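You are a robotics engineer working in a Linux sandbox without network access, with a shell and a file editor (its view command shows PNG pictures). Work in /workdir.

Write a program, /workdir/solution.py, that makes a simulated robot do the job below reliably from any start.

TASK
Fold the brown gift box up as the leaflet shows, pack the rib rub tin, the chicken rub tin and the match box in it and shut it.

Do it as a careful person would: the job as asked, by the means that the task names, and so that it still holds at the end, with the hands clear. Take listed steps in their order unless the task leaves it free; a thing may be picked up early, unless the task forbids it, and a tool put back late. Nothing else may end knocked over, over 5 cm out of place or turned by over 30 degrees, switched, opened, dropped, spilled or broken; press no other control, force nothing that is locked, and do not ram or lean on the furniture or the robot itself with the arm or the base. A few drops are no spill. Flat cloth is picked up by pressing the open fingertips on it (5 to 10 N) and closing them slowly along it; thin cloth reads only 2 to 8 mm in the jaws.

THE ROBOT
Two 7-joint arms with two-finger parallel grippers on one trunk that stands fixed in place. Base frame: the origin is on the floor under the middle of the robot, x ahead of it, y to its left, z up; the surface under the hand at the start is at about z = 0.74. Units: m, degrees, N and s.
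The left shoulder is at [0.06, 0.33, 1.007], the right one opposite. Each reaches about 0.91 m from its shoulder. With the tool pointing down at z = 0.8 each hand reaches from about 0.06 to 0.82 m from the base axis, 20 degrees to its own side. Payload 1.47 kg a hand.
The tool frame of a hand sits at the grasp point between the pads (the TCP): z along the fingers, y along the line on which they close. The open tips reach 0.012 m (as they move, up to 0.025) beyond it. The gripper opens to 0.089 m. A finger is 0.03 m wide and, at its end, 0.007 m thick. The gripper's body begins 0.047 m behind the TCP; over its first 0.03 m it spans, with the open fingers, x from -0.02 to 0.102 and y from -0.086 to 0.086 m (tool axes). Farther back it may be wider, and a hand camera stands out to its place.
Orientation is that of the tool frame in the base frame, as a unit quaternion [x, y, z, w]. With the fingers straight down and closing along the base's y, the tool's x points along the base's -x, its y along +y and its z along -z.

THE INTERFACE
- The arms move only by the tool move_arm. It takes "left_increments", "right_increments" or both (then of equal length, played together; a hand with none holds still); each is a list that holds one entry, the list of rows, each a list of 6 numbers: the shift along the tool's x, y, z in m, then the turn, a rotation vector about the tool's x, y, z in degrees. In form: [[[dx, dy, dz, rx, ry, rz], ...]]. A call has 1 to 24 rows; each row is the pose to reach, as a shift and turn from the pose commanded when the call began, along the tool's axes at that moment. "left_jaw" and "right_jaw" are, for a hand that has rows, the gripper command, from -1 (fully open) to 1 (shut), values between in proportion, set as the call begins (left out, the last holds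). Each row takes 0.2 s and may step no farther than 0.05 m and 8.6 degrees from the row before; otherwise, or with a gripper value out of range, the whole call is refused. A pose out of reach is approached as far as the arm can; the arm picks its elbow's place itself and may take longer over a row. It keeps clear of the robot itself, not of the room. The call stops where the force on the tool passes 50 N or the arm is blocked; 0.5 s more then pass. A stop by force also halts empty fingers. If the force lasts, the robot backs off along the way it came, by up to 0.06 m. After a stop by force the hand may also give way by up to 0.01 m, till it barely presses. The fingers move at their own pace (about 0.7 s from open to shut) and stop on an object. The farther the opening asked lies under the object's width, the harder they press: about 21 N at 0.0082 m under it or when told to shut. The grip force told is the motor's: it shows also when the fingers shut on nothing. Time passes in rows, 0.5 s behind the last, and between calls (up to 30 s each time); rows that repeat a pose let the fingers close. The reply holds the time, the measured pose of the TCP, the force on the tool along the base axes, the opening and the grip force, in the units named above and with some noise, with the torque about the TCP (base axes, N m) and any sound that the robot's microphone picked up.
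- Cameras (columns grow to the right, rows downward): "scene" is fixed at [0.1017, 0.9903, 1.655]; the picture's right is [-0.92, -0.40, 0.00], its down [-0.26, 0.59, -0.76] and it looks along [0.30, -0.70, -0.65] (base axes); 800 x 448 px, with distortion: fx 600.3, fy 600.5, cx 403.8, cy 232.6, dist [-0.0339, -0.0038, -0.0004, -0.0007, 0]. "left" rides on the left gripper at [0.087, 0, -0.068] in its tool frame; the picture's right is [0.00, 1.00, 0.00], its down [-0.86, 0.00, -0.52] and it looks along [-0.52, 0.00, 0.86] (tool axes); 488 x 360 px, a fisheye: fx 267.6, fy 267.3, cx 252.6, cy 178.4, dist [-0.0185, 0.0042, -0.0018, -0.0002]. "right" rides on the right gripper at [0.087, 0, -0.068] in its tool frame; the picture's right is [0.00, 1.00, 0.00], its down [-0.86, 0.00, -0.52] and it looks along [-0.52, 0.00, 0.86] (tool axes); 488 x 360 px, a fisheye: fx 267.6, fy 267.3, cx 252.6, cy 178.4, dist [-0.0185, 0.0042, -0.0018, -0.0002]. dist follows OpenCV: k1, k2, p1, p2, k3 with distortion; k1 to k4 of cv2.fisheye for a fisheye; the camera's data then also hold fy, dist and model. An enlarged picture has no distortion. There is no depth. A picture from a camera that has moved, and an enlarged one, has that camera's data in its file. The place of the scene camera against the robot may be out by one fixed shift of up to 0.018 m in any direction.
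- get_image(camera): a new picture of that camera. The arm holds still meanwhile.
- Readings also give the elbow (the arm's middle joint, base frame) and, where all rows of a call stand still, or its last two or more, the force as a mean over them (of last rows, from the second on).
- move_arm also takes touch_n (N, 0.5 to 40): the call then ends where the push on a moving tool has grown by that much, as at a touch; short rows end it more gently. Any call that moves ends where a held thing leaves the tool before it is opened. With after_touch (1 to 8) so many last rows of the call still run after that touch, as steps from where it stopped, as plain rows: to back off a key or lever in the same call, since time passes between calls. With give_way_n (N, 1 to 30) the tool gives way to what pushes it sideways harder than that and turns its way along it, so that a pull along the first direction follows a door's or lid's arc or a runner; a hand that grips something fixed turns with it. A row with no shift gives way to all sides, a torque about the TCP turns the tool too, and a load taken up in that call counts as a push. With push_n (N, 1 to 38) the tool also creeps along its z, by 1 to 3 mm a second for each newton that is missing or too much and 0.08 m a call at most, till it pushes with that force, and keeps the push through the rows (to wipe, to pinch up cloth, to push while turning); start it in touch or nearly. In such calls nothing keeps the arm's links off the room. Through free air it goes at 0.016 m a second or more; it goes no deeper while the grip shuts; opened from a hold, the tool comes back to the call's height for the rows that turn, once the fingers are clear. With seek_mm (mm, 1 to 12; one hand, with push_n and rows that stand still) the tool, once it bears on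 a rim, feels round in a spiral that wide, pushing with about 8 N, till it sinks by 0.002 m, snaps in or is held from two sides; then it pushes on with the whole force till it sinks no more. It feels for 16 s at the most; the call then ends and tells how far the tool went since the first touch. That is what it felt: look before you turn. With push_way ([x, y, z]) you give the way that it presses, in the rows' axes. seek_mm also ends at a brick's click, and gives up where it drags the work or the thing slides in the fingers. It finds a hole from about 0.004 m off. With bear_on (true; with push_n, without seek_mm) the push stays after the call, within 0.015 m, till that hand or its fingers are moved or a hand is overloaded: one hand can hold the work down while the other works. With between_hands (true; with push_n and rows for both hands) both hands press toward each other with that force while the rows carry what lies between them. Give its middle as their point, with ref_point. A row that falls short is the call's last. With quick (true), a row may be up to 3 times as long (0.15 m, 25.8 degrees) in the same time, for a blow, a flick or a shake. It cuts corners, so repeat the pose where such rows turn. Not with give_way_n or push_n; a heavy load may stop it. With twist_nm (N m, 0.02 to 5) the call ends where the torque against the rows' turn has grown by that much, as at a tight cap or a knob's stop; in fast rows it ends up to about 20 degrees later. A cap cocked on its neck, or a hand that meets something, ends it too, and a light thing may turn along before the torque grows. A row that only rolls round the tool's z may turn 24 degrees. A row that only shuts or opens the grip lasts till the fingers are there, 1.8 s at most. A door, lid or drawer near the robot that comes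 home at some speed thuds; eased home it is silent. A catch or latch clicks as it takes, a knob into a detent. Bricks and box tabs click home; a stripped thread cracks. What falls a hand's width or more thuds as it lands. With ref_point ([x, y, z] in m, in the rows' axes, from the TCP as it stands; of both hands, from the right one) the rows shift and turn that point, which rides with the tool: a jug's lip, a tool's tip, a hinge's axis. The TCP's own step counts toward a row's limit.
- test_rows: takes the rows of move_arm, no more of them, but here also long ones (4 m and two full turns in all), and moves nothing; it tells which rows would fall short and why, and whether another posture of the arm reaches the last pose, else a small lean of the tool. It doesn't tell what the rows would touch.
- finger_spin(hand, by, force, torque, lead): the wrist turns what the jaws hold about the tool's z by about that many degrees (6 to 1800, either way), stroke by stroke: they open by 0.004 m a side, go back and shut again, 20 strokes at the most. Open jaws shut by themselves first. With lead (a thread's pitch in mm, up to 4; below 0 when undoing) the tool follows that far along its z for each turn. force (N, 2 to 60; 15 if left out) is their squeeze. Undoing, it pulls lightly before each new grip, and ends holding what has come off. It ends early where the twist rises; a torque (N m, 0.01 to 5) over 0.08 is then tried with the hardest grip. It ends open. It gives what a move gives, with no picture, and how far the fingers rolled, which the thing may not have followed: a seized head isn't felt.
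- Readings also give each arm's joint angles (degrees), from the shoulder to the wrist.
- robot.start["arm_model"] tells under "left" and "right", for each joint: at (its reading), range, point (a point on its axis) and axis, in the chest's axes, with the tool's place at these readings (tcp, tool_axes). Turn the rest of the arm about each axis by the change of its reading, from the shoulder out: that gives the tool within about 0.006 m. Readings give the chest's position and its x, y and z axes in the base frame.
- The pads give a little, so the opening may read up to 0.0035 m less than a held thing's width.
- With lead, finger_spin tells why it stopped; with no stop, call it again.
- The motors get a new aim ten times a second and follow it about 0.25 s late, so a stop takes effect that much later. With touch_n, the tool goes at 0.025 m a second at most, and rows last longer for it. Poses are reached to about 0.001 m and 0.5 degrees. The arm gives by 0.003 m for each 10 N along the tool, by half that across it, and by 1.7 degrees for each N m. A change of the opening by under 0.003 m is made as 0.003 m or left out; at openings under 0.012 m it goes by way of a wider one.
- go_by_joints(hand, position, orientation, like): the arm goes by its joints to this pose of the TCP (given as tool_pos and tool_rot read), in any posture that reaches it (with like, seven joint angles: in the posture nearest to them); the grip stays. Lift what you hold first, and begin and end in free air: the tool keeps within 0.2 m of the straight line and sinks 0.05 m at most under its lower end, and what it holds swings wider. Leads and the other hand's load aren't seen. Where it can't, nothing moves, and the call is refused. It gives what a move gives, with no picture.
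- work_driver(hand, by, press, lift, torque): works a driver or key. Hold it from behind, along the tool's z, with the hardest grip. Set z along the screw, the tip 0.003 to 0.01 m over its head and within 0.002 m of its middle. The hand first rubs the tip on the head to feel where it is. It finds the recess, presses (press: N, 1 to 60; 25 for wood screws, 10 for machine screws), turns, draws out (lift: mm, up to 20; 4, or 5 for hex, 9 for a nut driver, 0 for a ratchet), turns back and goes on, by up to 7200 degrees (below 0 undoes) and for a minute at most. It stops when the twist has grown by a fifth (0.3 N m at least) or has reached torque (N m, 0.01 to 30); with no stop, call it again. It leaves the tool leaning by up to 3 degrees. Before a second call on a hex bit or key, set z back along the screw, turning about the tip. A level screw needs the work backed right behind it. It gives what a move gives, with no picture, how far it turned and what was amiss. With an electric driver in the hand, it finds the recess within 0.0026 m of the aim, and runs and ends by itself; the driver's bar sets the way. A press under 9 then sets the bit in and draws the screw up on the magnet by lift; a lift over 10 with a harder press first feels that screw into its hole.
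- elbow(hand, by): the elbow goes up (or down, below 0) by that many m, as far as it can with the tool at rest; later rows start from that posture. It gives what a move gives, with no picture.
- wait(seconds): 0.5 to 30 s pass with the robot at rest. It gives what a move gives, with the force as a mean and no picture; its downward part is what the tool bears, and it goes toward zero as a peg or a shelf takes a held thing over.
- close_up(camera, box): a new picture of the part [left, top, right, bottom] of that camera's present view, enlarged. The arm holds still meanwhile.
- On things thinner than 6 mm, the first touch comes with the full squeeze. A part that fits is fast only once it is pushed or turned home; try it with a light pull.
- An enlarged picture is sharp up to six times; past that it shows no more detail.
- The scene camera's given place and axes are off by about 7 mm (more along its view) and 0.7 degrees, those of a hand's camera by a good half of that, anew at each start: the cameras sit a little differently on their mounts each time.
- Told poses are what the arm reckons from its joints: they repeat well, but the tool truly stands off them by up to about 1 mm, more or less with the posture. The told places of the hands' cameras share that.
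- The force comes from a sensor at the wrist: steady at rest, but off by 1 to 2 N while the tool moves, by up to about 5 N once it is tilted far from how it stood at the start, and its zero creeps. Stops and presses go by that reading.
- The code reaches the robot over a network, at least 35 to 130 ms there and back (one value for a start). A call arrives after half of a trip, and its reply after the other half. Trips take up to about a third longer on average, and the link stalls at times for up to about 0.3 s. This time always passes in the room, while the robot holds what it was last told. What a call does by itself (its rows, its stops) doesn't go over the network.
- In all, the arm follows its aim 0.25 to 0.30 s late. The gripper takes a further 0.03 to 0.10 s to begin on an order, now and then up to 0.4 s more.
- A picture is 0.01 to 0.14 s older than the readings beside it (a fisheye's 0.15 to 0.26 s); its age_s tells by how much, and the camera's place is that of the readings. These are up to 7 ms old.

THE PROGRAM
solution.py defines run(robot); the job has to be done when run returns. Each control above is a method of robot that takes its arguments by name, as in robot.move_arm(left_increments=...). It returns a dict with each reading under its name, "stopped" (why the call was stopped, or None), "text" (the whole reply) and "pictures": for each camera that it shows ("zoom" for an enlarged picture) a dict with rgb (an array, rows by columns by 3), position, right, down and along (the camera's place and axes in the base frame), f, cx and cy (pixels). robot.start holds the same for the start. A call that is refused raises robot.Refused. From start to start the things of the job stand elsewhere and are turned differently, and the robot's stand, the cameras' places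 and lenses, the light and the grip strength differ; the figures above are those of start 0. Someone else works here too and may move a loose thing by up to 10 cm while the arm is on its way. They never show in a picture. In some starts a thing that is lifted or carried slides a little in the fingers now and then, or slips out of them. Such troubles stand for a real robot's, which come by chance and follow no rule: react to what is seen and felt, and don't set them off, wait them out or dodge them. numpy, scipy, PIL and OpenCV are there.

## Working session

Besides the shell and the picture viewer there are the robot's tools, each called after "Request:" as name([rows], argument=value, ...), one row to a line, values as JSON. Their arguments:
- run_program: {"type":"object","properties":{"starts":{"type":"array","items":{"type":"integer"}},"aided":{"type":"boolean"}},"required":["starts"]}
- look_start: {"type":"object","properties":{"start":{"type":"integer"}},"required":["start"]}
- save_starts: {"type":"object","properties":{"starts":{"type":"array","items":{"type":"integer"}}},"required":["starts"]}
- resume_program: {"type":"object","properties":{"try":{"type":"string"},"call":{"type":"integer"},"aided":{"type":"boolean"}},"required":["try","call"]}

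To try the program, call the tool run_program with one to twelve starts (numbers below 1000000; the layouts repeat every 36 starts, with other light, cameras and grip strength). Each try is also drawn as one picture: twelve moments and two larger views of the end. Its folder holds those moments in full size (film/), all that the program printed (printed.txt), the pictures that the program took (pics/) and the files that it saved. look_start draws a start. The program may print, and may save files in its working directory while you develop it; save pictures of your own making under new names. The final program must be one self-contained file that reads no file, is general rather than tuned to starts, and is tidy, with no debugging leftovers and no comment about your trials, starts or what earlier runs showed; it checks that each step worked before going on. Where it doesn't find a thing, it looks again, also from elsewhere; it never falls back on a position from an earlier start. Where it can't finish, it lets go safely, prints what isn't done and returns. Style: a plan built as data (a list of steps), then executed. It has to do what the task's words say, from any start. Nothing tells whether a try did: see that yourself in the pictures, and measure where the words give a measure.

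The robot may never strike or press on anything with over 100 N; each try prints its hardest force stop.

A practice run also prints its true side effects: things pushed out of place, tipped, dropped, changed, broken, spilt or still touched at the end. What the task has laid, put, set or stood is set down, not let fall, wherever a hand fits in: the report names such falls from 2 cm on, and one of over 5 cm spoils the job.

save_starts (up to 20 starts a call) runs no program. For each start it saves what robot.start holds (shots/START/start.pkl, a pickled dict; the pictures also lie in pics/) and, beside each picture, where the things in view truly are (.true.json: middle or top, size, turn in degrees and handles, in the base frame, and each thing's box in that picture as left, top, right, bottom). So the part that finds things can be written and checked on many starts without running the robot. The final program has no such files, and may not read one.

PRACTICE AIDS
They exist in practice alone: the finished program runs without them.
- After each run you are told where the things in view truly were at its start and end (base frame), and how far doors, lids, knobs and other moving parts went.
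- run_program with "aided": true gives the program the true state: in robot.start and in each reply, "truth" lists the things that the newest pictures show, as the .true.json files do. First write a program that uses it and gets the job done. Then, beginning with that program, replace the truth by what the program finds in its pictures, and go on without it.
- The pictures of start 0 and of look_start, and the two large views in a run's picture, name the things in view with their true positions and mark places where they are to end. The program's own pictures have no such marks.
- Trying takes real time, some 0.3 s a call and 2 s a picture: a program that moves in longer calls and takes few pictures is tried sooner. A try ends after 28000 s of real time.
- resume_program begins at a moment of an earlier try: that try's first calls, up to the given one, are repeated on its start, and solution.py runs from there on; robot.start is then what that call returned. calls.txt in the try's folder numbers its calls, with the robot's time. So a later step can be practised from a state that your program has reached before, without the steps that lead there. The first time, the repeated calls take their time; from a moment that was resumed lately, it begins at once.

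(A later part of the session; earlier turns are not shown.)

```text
truly, at the start (base frame, m): brown gift box middle [0.418, 0.133, 0.741], turned -92.0 degrees; rib rub tin middle [0.473, -0.32, 0.748], turned 98.0 degrees; brown gift box inside top [0.422, 0.133, 0.743], turned -92.0 degrees; chicken rub tin middle [0.534, -0.201, 0.748], turned -108.0 degrees; match box middle [0.537, 0.452, 0.748], turned -146.0 degrees; brown gift box left wall top middle [0.423, 0.318, 0.741], turned to 0.0 degrees (shut 90.0, open 0.0); brown gift box left back ear middle [0.523, 0.265, 0.741], turned to 0.0 degrees (shut 90.0, open 0.0); brown gift box left inner wall middle [0.424, 0.357, 0.741], turned to 0.0 degrees (shut 90.0, open 0.0); brown gift box left outer wall middle [0.422, 0.278, 0.741], turned to 0.0 degrees (shut 90.0, open 0.0); brown gift box right inner wall middle [0.411, -0.091, 0.741], turned to 0.0 degrees (shut 90.0, open 0.0); brown gift box right wall top middle [0.412, -0.052, 0.741], turned to 0.0 degrees (shut 90.0, open 0.0); brown gift box right outer wall middle [0.414, -0.012, 0.741], turned to -0.0 degrees (shut 90.0, open 0.0); brown gift box left lid wing middle [0.626, 0.252, 0.741], turned to 0.0 degrees (shut 90.0, open 0.0); brown gift box right front ear middle [0.312, 0.001, 0.741], turned to -0.0 degrees (shut 90.0, open 0.0); brown gift box left front ear middle [0.32, 0.271, 0.741], turned to -0.0 degrees (shut 90.0, open 0.0); brown gift box back wall middle [0.521, 0.13, 0.741], turned to -0.0 degrees (shut 90.0, open 0.0)
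truly, at the end (base frame, m): brown gift box right wall top middle [0.475, -0.106, 0.815], turned to 86.6 degrees (shut 90.0, open 0.0); brown gift box left wall top middle [0.475, 0.104, 0.815], turned to 87.1 degrees (shut 90.0, open 0.0); brown gift box right outer wall middle [0.475, -0.11, 0.778], turned to 89.6 degrees (shut 90.0, open 0.0); brown gift box right lid wing middle [0.475, -0.099, 0.786], turned to 89.2 degrees (shut 90.0, open 0.0); brown gift box left outer wall middle [0.475, 0.107, 0.778], turned to 89.6 degrees (shut 90.0, open 0.0); brown gift box left lid wing middle [0.475, 0.096, 0.786], turned to 89.2 degrees (shut 90.0, open 0.0); brown gift box right inner wall middle [0.475, -0.103, 0.779], turned to 92.8 degrees (shut 90.0, open 0.0); brown gift box left inner wall middle [0.475, 0.1, 0.779], turned to 92.4 degrees (shut 90.0, open 0.0); brown gift box front wall middle [0.408, -0.001, 0.778], turned to 89.3 degrees (shut 90.0, open 0.0); brown gift box tuck flap middle [0.411, -0.001, 0.779], turned to 89.7 degrees (shut 90.0, open 0.0); brown gift box lid middle [0.475, -0.001, 0.813], turned to 90.0 degrees (shut 90.0, open 0.0); brown gift box back wall middle [0.541, -0.001, 0.778], turned to 91.0 degrees (shut 90.0, open 0.0)
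truly, parts that move: brown gift box left wall top turns from 90 (shut) to 0 (open) degrees: 0 at the start, 0 to 99.3 on the way, 87.1 at the end; brown gift box left back ear turns from 90 (shut) to 0 (open) degrees: 0 at the start, -4.5 to 166.9 on the way, 89.6 at the end; brown gift box left inner wall turns from 90 (shut) to 0 (open) degrees: 0 at the start, 0 to 109.4 on the way, 92.4 at the end; brown gift box left outer wall turns from 90 (shut) to 0 (open) degrees: 0 at the start, 0 to 90.3 on the way, 89.6 at the end; brown gift box right inner wall turns from 90 (shut) to 0 (open) degrees: 0 at the start, 0 to 109.3 on the way, 92.8 at the end; brown gift box right wall top turns from 90 (shut) to 0 (open) degrees: 0 at the start, 0 to 99.3 on the way, 86.6 at the end; brown gift box right outer wall turns from 90 (shut) to 0 (open) degrees: -0 at the start, -0 to 90.3 on the way, 89.6 at the end; brown gift box left lid wing turns from 90 (shut) to 0 (open) degrees: 0 at the start, -0.4 to 168 on the way, 89.2 at the end
end 520.6
```

```bash
cd /workdir && wc -l src/*.py && python3 dev/rep.py 059_start146 2 9 -v | cut -c1-220 | head -150
```

```text
  116 src/p1_base.py
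  139 src/p2_model.py
  281 src/p3_see.py
  153 src/p4_arms.py
  810 src/p5_job.py
 1499 total
/workdir/runs/059_start146
## 2 raise the front wall t=111 n=72
  #72 look 436/0 at [443, 72] -91 err [0, 1] -0.5  | 
  #73 115s hook_front:1083 l e=[0, 0, 1] 0.3 F=[-1, 0, 0] o=80.0  | [443, 71, 741] -90.0 
  #74 117s hook_front:1084 l e=[1, -2, -6] 0.9 F=[-8, 3, 20] o=83.5  | [444, 71, 741] -90.0 
  #75 119s hook_front:1084 l e=[4, -2, 7] 1.3 F=[-4, 2, 20] o=84.0  | [444, 71, 741] -90.0 
  #76 122s hook_front:1086 r e=[0, 0, 0] 0.3 F=[-1, 0, 0] o=0.0  | [444, 71, 741] -90.0 
  #77 123s hook_front:1087 r e=[-1, -1, 0] 0.3 F=[-1, 0, -1] o=57.9  | [444, 71, 741] -90.0 
  #78 126s hook_front:1088 r e=[-3, -1, -1] 0.6 F=[-6, -2, -1] o=59.2  | [448, 70, 741] -89.0 fw=37
  #79 128s hook_front:1090 r e=[-3, -1, -1] 0.5 F=[-6, -2, -1] o=47.2  | [451, 69, 741] -88.0 fw=40
  #80 129s hook_front:1090 r e=[-2, 0, 0] 0.5 F=[-6, -1, -1] o=34.7  | [451, 69, 741] -88.0 fw=45
  #81 130s hook_front:1090 r e=[-2, 0, 0] 0.5 F=[-6, 0, -1] o=22.7  | [451, 69, 741] -88.0 fw=50
  #82 131s hook_front:1090 r e=[-2, 0, 0] 0.4 F=[-5, 0, -1] o=12.5  | [451, 69, 741] -88.0 fw=55
  #83 132s hook_front:1090 r e=[2, 1, 3] 1.7 F=[1, -1, 2] o=5.1  | [450, 69, 741] -88.0 fw=62
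  #84 133s draw_back:890 l e=[-3, -127, -76] 0.4 F=[0, 0, 0] o=79.5 q=[38, 14, -12, 125, 10, 50, 18] row 2 (left hand): the held thing left the tool; the comman | [452, 67, 743] -91.0 
  #85 135s draw_back:890 l e=[0, 0, 0] 0.1 F=[0, 0, 0] o=79.5  | [451, 66, 743] -91.0 
  #86 137s stand_by:814 l e=[0, 1, 0] 0.3 F=[0, 0, 0] o=79.5  | [451, 66, 743] -91.0 fw=65
  #87 142s raise_front:1065 r e=[1, 2, 5] 1.5 F=[-1, -1, 2] o=2.9  | [449, 64, 742] -91.0 fw=69
  #88 143s raise_front:1067 r e=[2, 1, 4] 1.0 F=[-1, 0, 0] o=20.0  | [449, 64, 742] -91.0 
  #91 look 355/0 at [449, 64] -92 err [0, 0] -0.7  | 
  #92 145s raise_front:1068 r e=[2, 1, 5] 1.1 F=[-1, 0, -1] o=20.0  | [449, 64, 742] -91.0 
  #93 147s raise_front:1069 r e=[0, 0, 0] 0.2 F=[-1, 0, -1] o=2.9  | [455, 63, 742] -92.0 
## 3 raise the back wall t=147 n=93
  #94 148s raise_back:1115 r e=[0, 1, 0] 0.6 F=[-1, 0, -1] o=2.9  | [444, 62, 792] -91.0 rwt=3 riw=3
  #95 150s raise_back:1117 l e=[0, 0, 1] 0.2 F=[3, 0, 1] o=79.5  | [444, 62, 792] -91.0 
  #96 152s raise_back:1118 l e=[0, 1, 0] 0.2 F=[3, 0, 1] o=49.6  | [444, 62, 792] -91.0 
  #97 154s raise_back:1119 l e=[0, 0, 0] 0.3 F=[3, 0, 1] o=2.9  | [444, 61, 797] -91.0 
  #98 158s raise_back:1122 l e=[2, 4, 0] 1.0 F=[7, 4, 2] o=3.2 r e=[-2, 3, 4] 0.1 F=[-8, -1, 9] o=2.9 q=[52, 4, -14, 147, -37, 18, -18]  | [495, -1, 744] -90.0 fw=74 l=5
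  #99 160s raise_back:1123 l e=[4, 4, 2] 1.6 F=[10, 4, 4] o=3.5 r e=[-2, 1, 4] 0.6 F=[-10, -5, 10] o=3.2 q=[58, 3, -18, 149, -86, 19, 31]  | [495, -1, 743] -90.0 fw=59 l=-6
  #101 174s raise_back:1125 l e=[0, 1, 0] 0.5 F=[4, 1, 0] o=3.2 r e=[0, 1, 4] 0.5 F=[-5, -2, 8] o=3.2  | [499, -3, 744] -91.0 fw=72 l=-3
  #102 176s draw_back:887 l e=[0, -1, 1] 0.1 F=[3, 0, 1] o=30.7  | [498, -2, 742] -90.0 
  #103 177s draw_back:890 l e=[0, 0, 1] 0.1 F=[3, 0, 1] o=30.7  | [499, -2, 741] -90.0 bw=76
  #104 179s stand_by:814 l e=[0, 1, 0] 0.2 F=[0, 1, 0] o=30.7  | [499, -2, 741] -90.0 l=0
## 4 fold the left back ear in t=179 n=104
  #107 look 261/0 at [498, -3] -91 err [-1, -1] -0.7  | 
  #108 183s fold_ear:1143 l e=[1, 1, 1] 0.2 F=[2, 0, 0] o=30.7  | [499, -2, 742] -90.0 
  #109 184s fold_ear:1144 l e=[0, 0, 0] 0.2 F=[2, 0, 0] o=0.0  | [499, -2, 741] -90.0 
  #110 188s fold_ear:1145 l e=[0, 1, 0] 0.2 F=[1, 0, 1] o=0.0  | [501, -3, 741] -91.0 lbe=164 bw=64
  #111 192s fold_ear:1146 l e=[0, 0, 0] 0.2 F=[3, 0, 1] o=0.0  | [500, -3, 742] -91.0 lbe=87
  #112 194s stand_by:814 l e=[0, -1, 0] 0.2 F=[0, 0, 0] o=0.0  | [500, -3, 741] -90.0 
  #115 look 311/0 at [499, -3] -91 err [-1, -1] 0.3  | 
## 5 fold the left front ear in t=195 n=115
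  #116 199s fold_ear:1143 l e=[0, 0, 0] 0.2 F=[2, 0, 0] o=0.0  | [500, -2, 742] -90.0 
  #117 201s fold_ear:1144 l e=[0, 1, 0] 0.1 F=[2, 0, 0] o=0.0  | [500, -2, 742] -90.0 
  #118 205s fold_ear:1145 l e=[1, 1, 2] 0.6 F=[6, 3, 2] o=0.0  | [499, -2, 741] -90.0 lfe=172
  #119 208s fold_ear:1146 l e=[0, 0, 0] 0.2 F=[2, 0, 0] o=0.0  | [500, -2, 742] -90.0 lfe=89
  #120 212s stand_by:814 l e=[0, -1, 0] 0.2 F=[0, 0, 0] o=0.0  | [500, -2, 742] -90.0 
  #123 look 331/0 at [499, -3] -91 err [-1, -1] -0.6  | 
## 6 fold the right back ear in t=213 n=123
  #124 215s draw_back:887 r e=[2, 1, 3] 0.6 F=[-1, 0, 0] o=30.7  | [500, -2, 741] -90.0 
  #125 216s draw_back:890 r e=[-1, 1, 0] 0.2 F=[-2, -1, 0] o=30.7  | [500, -2, 741] -90.0 
  #126 220s stand_by:814 r e=[0, -1, 0] 0.2 F=[0, 1, 0] o=30.7  | [500, -2, 741] -90.0 
  #129 look 493/0 at [499, -2] -91 err [-1, 0] -0.6  | 
  #130 225s take_hold:912 l e=[0, 0, -1] 0.2 F=[0, 0, 0] o=0.0  | [500, -2, 741] -90.0 
  #131 228s take_hold:913 l e=[0, 0, 1] 0.3 F=[0, 0, 0] o=44.8  | [500, -2, 741] -90.0 
  #132 230s take_hold:914 l e=[0, 0, 0] 0.3 F=[0, 0, 0] o=2.9  | [499, -2, 741] -90.0 
  #135 look 264/1 at [498, -1] -91 err [-1, 1] -0.4  | 
  #136 233s fold_ear:1143 r e=[-2, -1, 0] 0.8 F=[2, 4, -1] o=30.7 q=[24, 59, -59, 83, 94, 124, 175]  | [498, -2, 742] -91.0 
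  #137 236s fold_ear:1144 r e=[-1, 1, -1] 0.9 F=[2, 4, -1] o=0.0  | [498, -2, 742] -91.0 
  #138 240s fold_ear:1145 r e=[0, -2, -2] 0.7 F=[1, 4, 0] o=0.0  | [499, -2, 741] -90.0 rbe=172 bw=58
  #139 244s fold_ear:1146 r e=[-2, -1, -1] 0.8 F=[2, 4, -1] o=0.0  | [498, -2, 742] -91.0 rbe=92
  #140 246s stand_by:814 r e=[0, 0, 0] 0.2 F=[0, 1, 0] o=0.0  | [498, -2, 742] -91.0 
  #143 look 303/0 at [497, -2] -91 err [-1, 0] -1.2  | 
## 7 fold the right front ear in t=247 n=143
  #144 251s fold_ear:1143 r e=[0, 0, -1] 0.4 F=[1, 3, -1] o=0.0  | [499, -2, 742] -91.0 bw=62
  #145 253s fold_ear:1144 r e=[0, 0, 0] 0.2 F=[1, 3, -2] o=0.0  | [499, -2, 742] -91.0 
  #146 257s fold_ear:1145 r e=[1, -1, 1] 0.4 F=[3, 1, 0] o=0.0  | [498, -3, 741] -91.0 rfe=172
  #147 260s fold_ear:1146 r e=[0, 0, 0] 0.4 F=[1, 3, -2] o=0.0  | [499, -3, 742] -91.0 rfe=89 bw=65
  #148 263s stand_by:814 r e=[0, 0, 0] 0.2 F=[0, 1, 0] o=0.0  | [499, -3, 741] -91.0 
  #151 look 303/0 at [498, -2] -91 err [-1, 1] -0.7  | 
## 8 roll the left side wall in t=264 n=151
  #152 270s hold_ears:943 r e=[0, 0, 1] 0.1 F=[0, 0, 0] o=0.0  | [499, -3, 742] -91.0 
  #153 272s hold_ears:944 r e=[0, 0, 0] 0.1 F=[0, 0, 0] o=54.7  | [499, -3, 742] -91.0 
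  #154 273s hold_ears:945 r e=[-1, 0, 0] 0.3 F=[-1, 1, 0] o=2.9  | [499, -3, 742] -91.0 
  #155 275s hold_ears:947 r e=[1, 1, 5] 0.9 F=[-4, 0, 8] o=2.9  | [500, -3, 742] -91.0 bw=83
  #156 278s hold_ears:948 l e=[0, 0, 0] 0.2 F=[-1, 0, 0] o=2.9 r e=[0, 0, 1] 0.2 F=[0, 0, 0] o=40.0  | [498, -3, 742] -91.0 fw=80 bw=76
  #157 279s hold_ears:949 r e=[0, 0, 1] 0.2 F=[0, 0, 0] o=3.2  | [498, -3, 742] -91.0 
  #158 281s hold_ears:951 l e=[0, 0, 0] 0.4 F=[0, -1, 0] o=2.9 r e=[1, 0, 3] 0.3 F=[0, -1, 5] o=3.2  | [499, -3, 742] -91.0 fw=89 bw=84
  #159 282s hold_ears:953 r e=[0, 0, 1] 0.1 F=[0, 0, 2] o=3.2  | [497, -3, 742] -91.0 bw=87
  #160 283s draw_back:887 l e=[0, 0, 0] 0.1 F=[0, 0, -1] o=30.7  | [497, -3, 742] -91.0 
  #161 286s draw_back:890 l e=[0, -1, 0] 0.1 F=[0, 0, -1] o=30.7  | [497, -3, 742] -91.0 
  #162 290s stand_by:814 l e=[0, -1, 0] 0.2 F=[0, 0, -1] o=30.7  | [497, -3, 742] -91.0 
  #165 look 268/2 at [497, -4] -92 err [0, -1] -0.7  | 
  #166 294s raise_side:1158 l e=[0, -1, 0] 0.2 F=[2, 0, 0] o=30.7  | [498, -3, 742] -91.0 
  #167 297s raise_side:1159 l e=[0, 0, 0] 0.1 F=[2, 0, 0] o=0.0 r e=[0, 0, 1] 0.4 F=[0, 1, 0] o=3.2  | [498, -5, 762] -92.0 row=10
  #168 298s raise_side:1160 l e=[0, 0, 0] 0.1 F=[2, 0, 0] o=0.0  | [498, -6, 762] -92.0 
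  #169 302s raise_side:1163 l e=[0, 0, 0] 0.2 F=[1, 0, 0] o=0.0 r e=[0, 0, 0] 0.3 F=[0, -1, 0] o=2.9  | [498, -3, 743] -92.0 row=1 liw=6 lwt=6 low=85
  #170 305s roll_side:1178 l e=[0, 0, 0] 0.3 F=[0, -1, 2] o=60.0  | [497, -3, 741] -91.0 lwt=67 low=90 liw=62 lbe=90
  #171 306s roll_side:1179 l e=[0, 0, 0] 0.1 F=[0, -1, 0] o=40.3  | [497, -2, 741] -91.0 liw=81 lwt=77
  #172 307s roll_side:1181 l e=[0, 1, -1] 0.3 F=[0, 0, -1] o=29.1  | [497, -2, 743] -91.0 liw=90 lwt=74
  #173 309s roll_side:1181 l e=[0, 0, 0] 0.2 F=[0, 0, -2] o=19.5 row 1 (left hand): the held thing left the tool; the comman | [497, -2, 742] -91.0 liw=103 lwt=68
  #174 309s roll_side:1181 l e=[0, 0, 0] 0.2 F=[0, -1, -1] o=19.5  | [497, -2, 742] -91.0 
  #175 311s roll_side:1182 l e=[0, 1, -1] 0.4 F=[-1, 0, -1] o=9.1  | [497, -3, 742] -91.0 liw=111
  #176 312s roll_side:1185 l e=[0, 0, 0] 0.1 F=[0, -1, 0] o=70.1  | [498, -2, 742] -92.0 liw=91 lwt=61
  #177 314s roll_side:1188 l e=[1, -2, -4] 0.3 F=[-5, 0, 14] o=70.1  | [498, -2, 741] -92.0 liw=74 lwt=78
  #178 316s roll_side:1188 l e=[1, -5, 4] 0.5 F=[-9, 0, 26] o=69.6  | [498, -2, 742] -92.0 liw=57 lwt=95
  #179 317s roll_side:1189 l e=[-1, -2, -5] 0.1 F=[1, -6, -5] o=70.4  | [497, 8, 749] -92.0 rbe=87 liw=82 low=87 lwt=58
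  #180 319s draw_back:887 l e=[0, -1, 0] 0.1 F=[-1, 0, -1] o=88.8 r e=[-1, 8, 3] 2.0 F=[0, 0, 0] o=32.0 q=[-10, 27, 38, 124, -26, 36, -134]  | [499, 1, 742] -91.0 lfe=86 liw=56 rfe=86 low=63 lwt=48 lbe=87 fw=70 bw=77
  #181 321s draw_back:890 l e=[1, 3, 3] 0.3 F=[-1, 0, 0] o=88.8 r e=[1, 0, 0] 0.6 F=[0, 0, 0] o=32.0  | [498, -1, 741] -90.0 low=51
  #182 323s stand_by:814 l e=[1, 0, 0] 0.3 F=[0, 0, 0] o=88.8  | [498, -1, 741] -90.0 
  #183 329s stand_by:814 r e=[0, 0, 0] 0.1 F=[0, 1, 0] o=32.0  | [498, -1, 741] -90.0 
  #186 look 460/1 x8 at [497, -1] -91 err [-1, 0] -0.3  | 
  #187 334s take_hold:912 l e=[0, 0, 0] 0.4 F=[0, 0, 0] o=88.8  | [498, -1, 741] -90.0 
  #188 336s take_hold:913 l e=[0, -1, 0] 0.3 F=[0, -1, 0] o=44.8  | [498, -1, 741] -90.0 
  #189 338s take_hold:914 l e=[0, 0, 0] 0.2 F=[0, -1, 0] o=2.9  | [497, -2, 742] -91.0 
  #192 look 250/5 at [497, -1] -91 err [0, 1] -0.8  | 
  #193 345s hold_ears:943 r e=[0, 0, -1] 0.3 F=[0, 0, 0] o=32.0  | [497, -2, 742] -91.0 
  #194 347s hold_ears:944 r e=[0, 1, -1] 0.1 F=[0, 0, 0] o=54.7  | [497, -2, 742] -91.0 bw=73
  #195 349s hold_ears:945 r e=[0, 0, 0] 0.3 F=[-1, 0, 0] o=2.9  | [497, -2, 742] -91.0 rbe=91
  #196 350s hold_ears:947 r e=[1, 1, 5] 0.6 F=[-4, 0, 8] o=3.2  | [498, -2, 742] -91.0 bw=81
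  #197 353s hold_ears:948 l e=[0, 0, 0] 0.2 F=[-1, 0, 0] o=2.9 r e=[0, 0, 0] 0.2 F=[0, 0, 0] o=40.0  | [496, -2, 742] -91.0 fw=80 bw=75
  #198 354s hold_ears:949 r e=[0, 0, 0] 0.2 F=[0, 0, 0] o=3.2  | [496, -2, 742] -92.0 rfe=90
  #199 356s hold_ears:951 l e=[0, 0, 0] 0.4 F=[-2, 0, 0] o=2.9 r e=[2, 0, 3] 0.6 F=[1, -1, 4] o=3.2  | [497, -2, 742] -92.0 fw=89
  #200 357s hold_ears:953 r e=[0, -1, 0] 0.2 F=[0, 0, 1] o=2.9  | [495, -2, 742] -92.0 
  #201 358s draw_back:887 l e=[0, 0, 0] 0.3 F=[0, 0, 0] o=30.7  | [495, -2, 742] -92.0 
  #202 361s draw_back:890 l e=[0, 0, 0] 0.3 F=[-1, -1, -1] o=30.7  | [495, -2, 742] -92.0 bw=87
  #203 365s stand_by:814 l e=[1, -1, 0] 0.3 F=[0, 0, -1] o=30.7  | [495, -2, 742] -92.0 
  #206 look 253/3 at [495, -2] -92 err [0, 0] -0.4  | 
  #207 370s raise_side:1158 l e=[0, -1, 0] 0.2 F=[2, 0, 0] o=30.7  | [495, -2, 742] -92.0 
  #208 372s raise_side:1159 l e=[0, 0, 0] 0.0 F=[2, 0, 0] o=0.0 r e=[0, 0, 0] 0.5 F=[0, 1, 0] o=2.9  | [496, -4, 762] -92.0 row=10
  #209 373s raise_side:1160 l e=[0, 0, 1] 0.0 F=[2, 0, 0] o=0.0  | [495, -4, 762] -92.0 
  #210 377s raise_side:1163 l e=[0, 0, 0] 0.2 F=[1, 0, 0] o=0.0 r e=[0, 1, 0] 0.2 F=[0, 0, 0] o=2.9  | [494, -1, 742] -92.0 row=0
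  #211 380s roll_side:1178 l e=[6, -12, 16] 1.6 F=[2, -14, 23] o=70.4 q=[-11, 12, 39, 137, 6, 25, 19]  | [496, 4, 742] -93.0 rbe=88 liw=90 lfe=95 lwt=26 low=65 lbe=98
  #212 382s roll_side:1179 l e=[7, -2, 13] 1.1 F=[3, -1, 20] o=91.2 q=[5, 17, 26, 131, -20, 32, 44]  | [495, 7, 742] -93.0 lfe=89 rfe=86 liw=56 low=59 lwt=59 lbe=86
  #213 383s roll_side:1181 l e=[6, -4, 12] 1.1 F=[3, -2, 18] o=91.2 q=[4, 17, 26, 131, -19, 32, 44]  | [495, 7, 742] -93.0 
  #214 384s roll_side:1181 l e=[5, -7, 11] 0.8 F=[4, -7, 15] o=90.9 q=[4, 17, 27, 132, -19, 31, 43]  | [495, 7, 742] -93.0 
  #215 385s roll_side:1182 l e=[6, -8, 11] 0.9 F=[2, -7, 17] o=89.6 q=[3, 17, 27, 132, -18, 30, 42]  | [495, 7, 742] -93.0 liw=61 lwt=55
  #216 386s draw_back:887 r e=[-2, 4, 1] 0.4 F=[0, -1, 1] o=32.0  | [495, 7, 743] -93.0 
  #217 388s draw_back:890 l e=[0, -126, -53] 0.3 F=[0, 0, -1] o=0.0 q=[-2, 2, 30, 134, -3, 42, 28] r e=[0, 125, -52] 0.1 F=[0, 0, 0] o=32.0 q=[-16, 13, 43, 125, -13, 46, -144] row 3 (left hand): the held thing left the t
  #218 389s draw_back:890 l e=[0, 0, 1] 0.2 F=[0, 0, -1] o=0.0 r e=[0, 0, 0] 0.2 F=[0, -1, 0] o=32.0  | [490, 14, 741] -92.0 riw=0
  #219 392s stand_by:814 l e=[0, 0, 1] 0.2 F=[0, 0, -1] o=0.0  | [490, 14, 741] -92.0 bw=77 fw=70
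  #220 397s stand_by:814 r e=[0, 1, 0] 0.2 F=[0, 1, 0] o=32.0  | [490, 14, 741] -92.0 
  #223 look 447/1 x8 at [490, 14] -93 err [0, 0] -0.5  | 
  #224 403s take_hold:912 l e=[0, 0, 0] 0.2 F=[0, 0, 0] o=0.0  | [490, 14, 741] -92.0 
  #225 405s take_hold:913 l e=[0, 0, 0] 0.2 F=[0, -1, 0] o=44.8  | [490, 14, 741] -92.0 
  #226 406s take_hold:914 l e=[0, 1, 0] 0.3 F=[0, 0, 0] o=2.9  | [490, 13, 742] -92.0 
  #229 look 241/25 at [489, 14] -93 err [-1, 1] -0.8  | 
  #230 408s slide_home:906 l e=[0, 0, 0] 0.2 F=[0, 0, 0] o=2.9  | [495, -1, 742] -90.0 
  #233 look 259/25 at [495, 0] -90 err [0, 1] 2.2  | 
  #234 415s hold_ears:943 r e=[0, 0, 0] 0.2 F=[0, -1, 0] o=32.0  | [495, -1, 742] -90.0 
  #235 418s hold_ears:944 r e=[0, 0, 0] 0.2 F=[0, -1, 0] o=54.7  | [495, -1, 742] -90.0 rwt=0 bw=73
  #236 419s hold_ears:945 r e=[0, 1, 0] 0.4 F=[-1, 0, 0] o=2.9  | [495, -2, 742] -90.0 rbe=91
  #237 421s hold_ears:947 r e=[1, 2, 4] 0.5 F=[-4, 0, 8] o=3.2  | [496, -1, 742] -90.0 bw=82
  #238 423s hold_ears:948 l e=[0, 0, 0] 0.3 F=[0, -1, -1] o=2.9 r e=[1, 0, 1] 0.2 F=[0, 0, 0] o=40.0  | [495, -2, 742] -90.0 fw=80 bw=76
  #239 424s hold_ears:949 r e=[0, 0, 0] 0.2 F=[0, -1, 0] o=3.2  | [495, -2, 742] -90.0 rfe=90
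  #240 426s hold_ears:951 l e=[-1, 0, 0] 0.5 F=[0, 0, 0] o=2.9 r e=[1, 1, 2] 0.4 F=[2, -1, 4] o=3.2  | [495, -1, 742] -91.0 fw=89
  #241 427s hold_ears:953 r e=[0, 1, 0] 0.2 F=[0, -1, 0] o=3.2  | [493, -1, 742] -91.0 
  #242 428s draw_back:887 l e=[0, 0, 0] 0.2 F=[0, 0, 0] o=30.7  | [495, 0, 742] -91.0 
  #243 431s draw_back:890 l e=[1, -1, 0] 0.3 F=[-1, 0, 0] o=30.7  | [494, 0, 742] -91.0 bw=87 liw=56 lwt=48
  #244 435s stand_by:814 l e=[0, -1, 0] 0.2 F=[0, 0, -1] o=30.7  | [494, 0, 742] -91.0 
```

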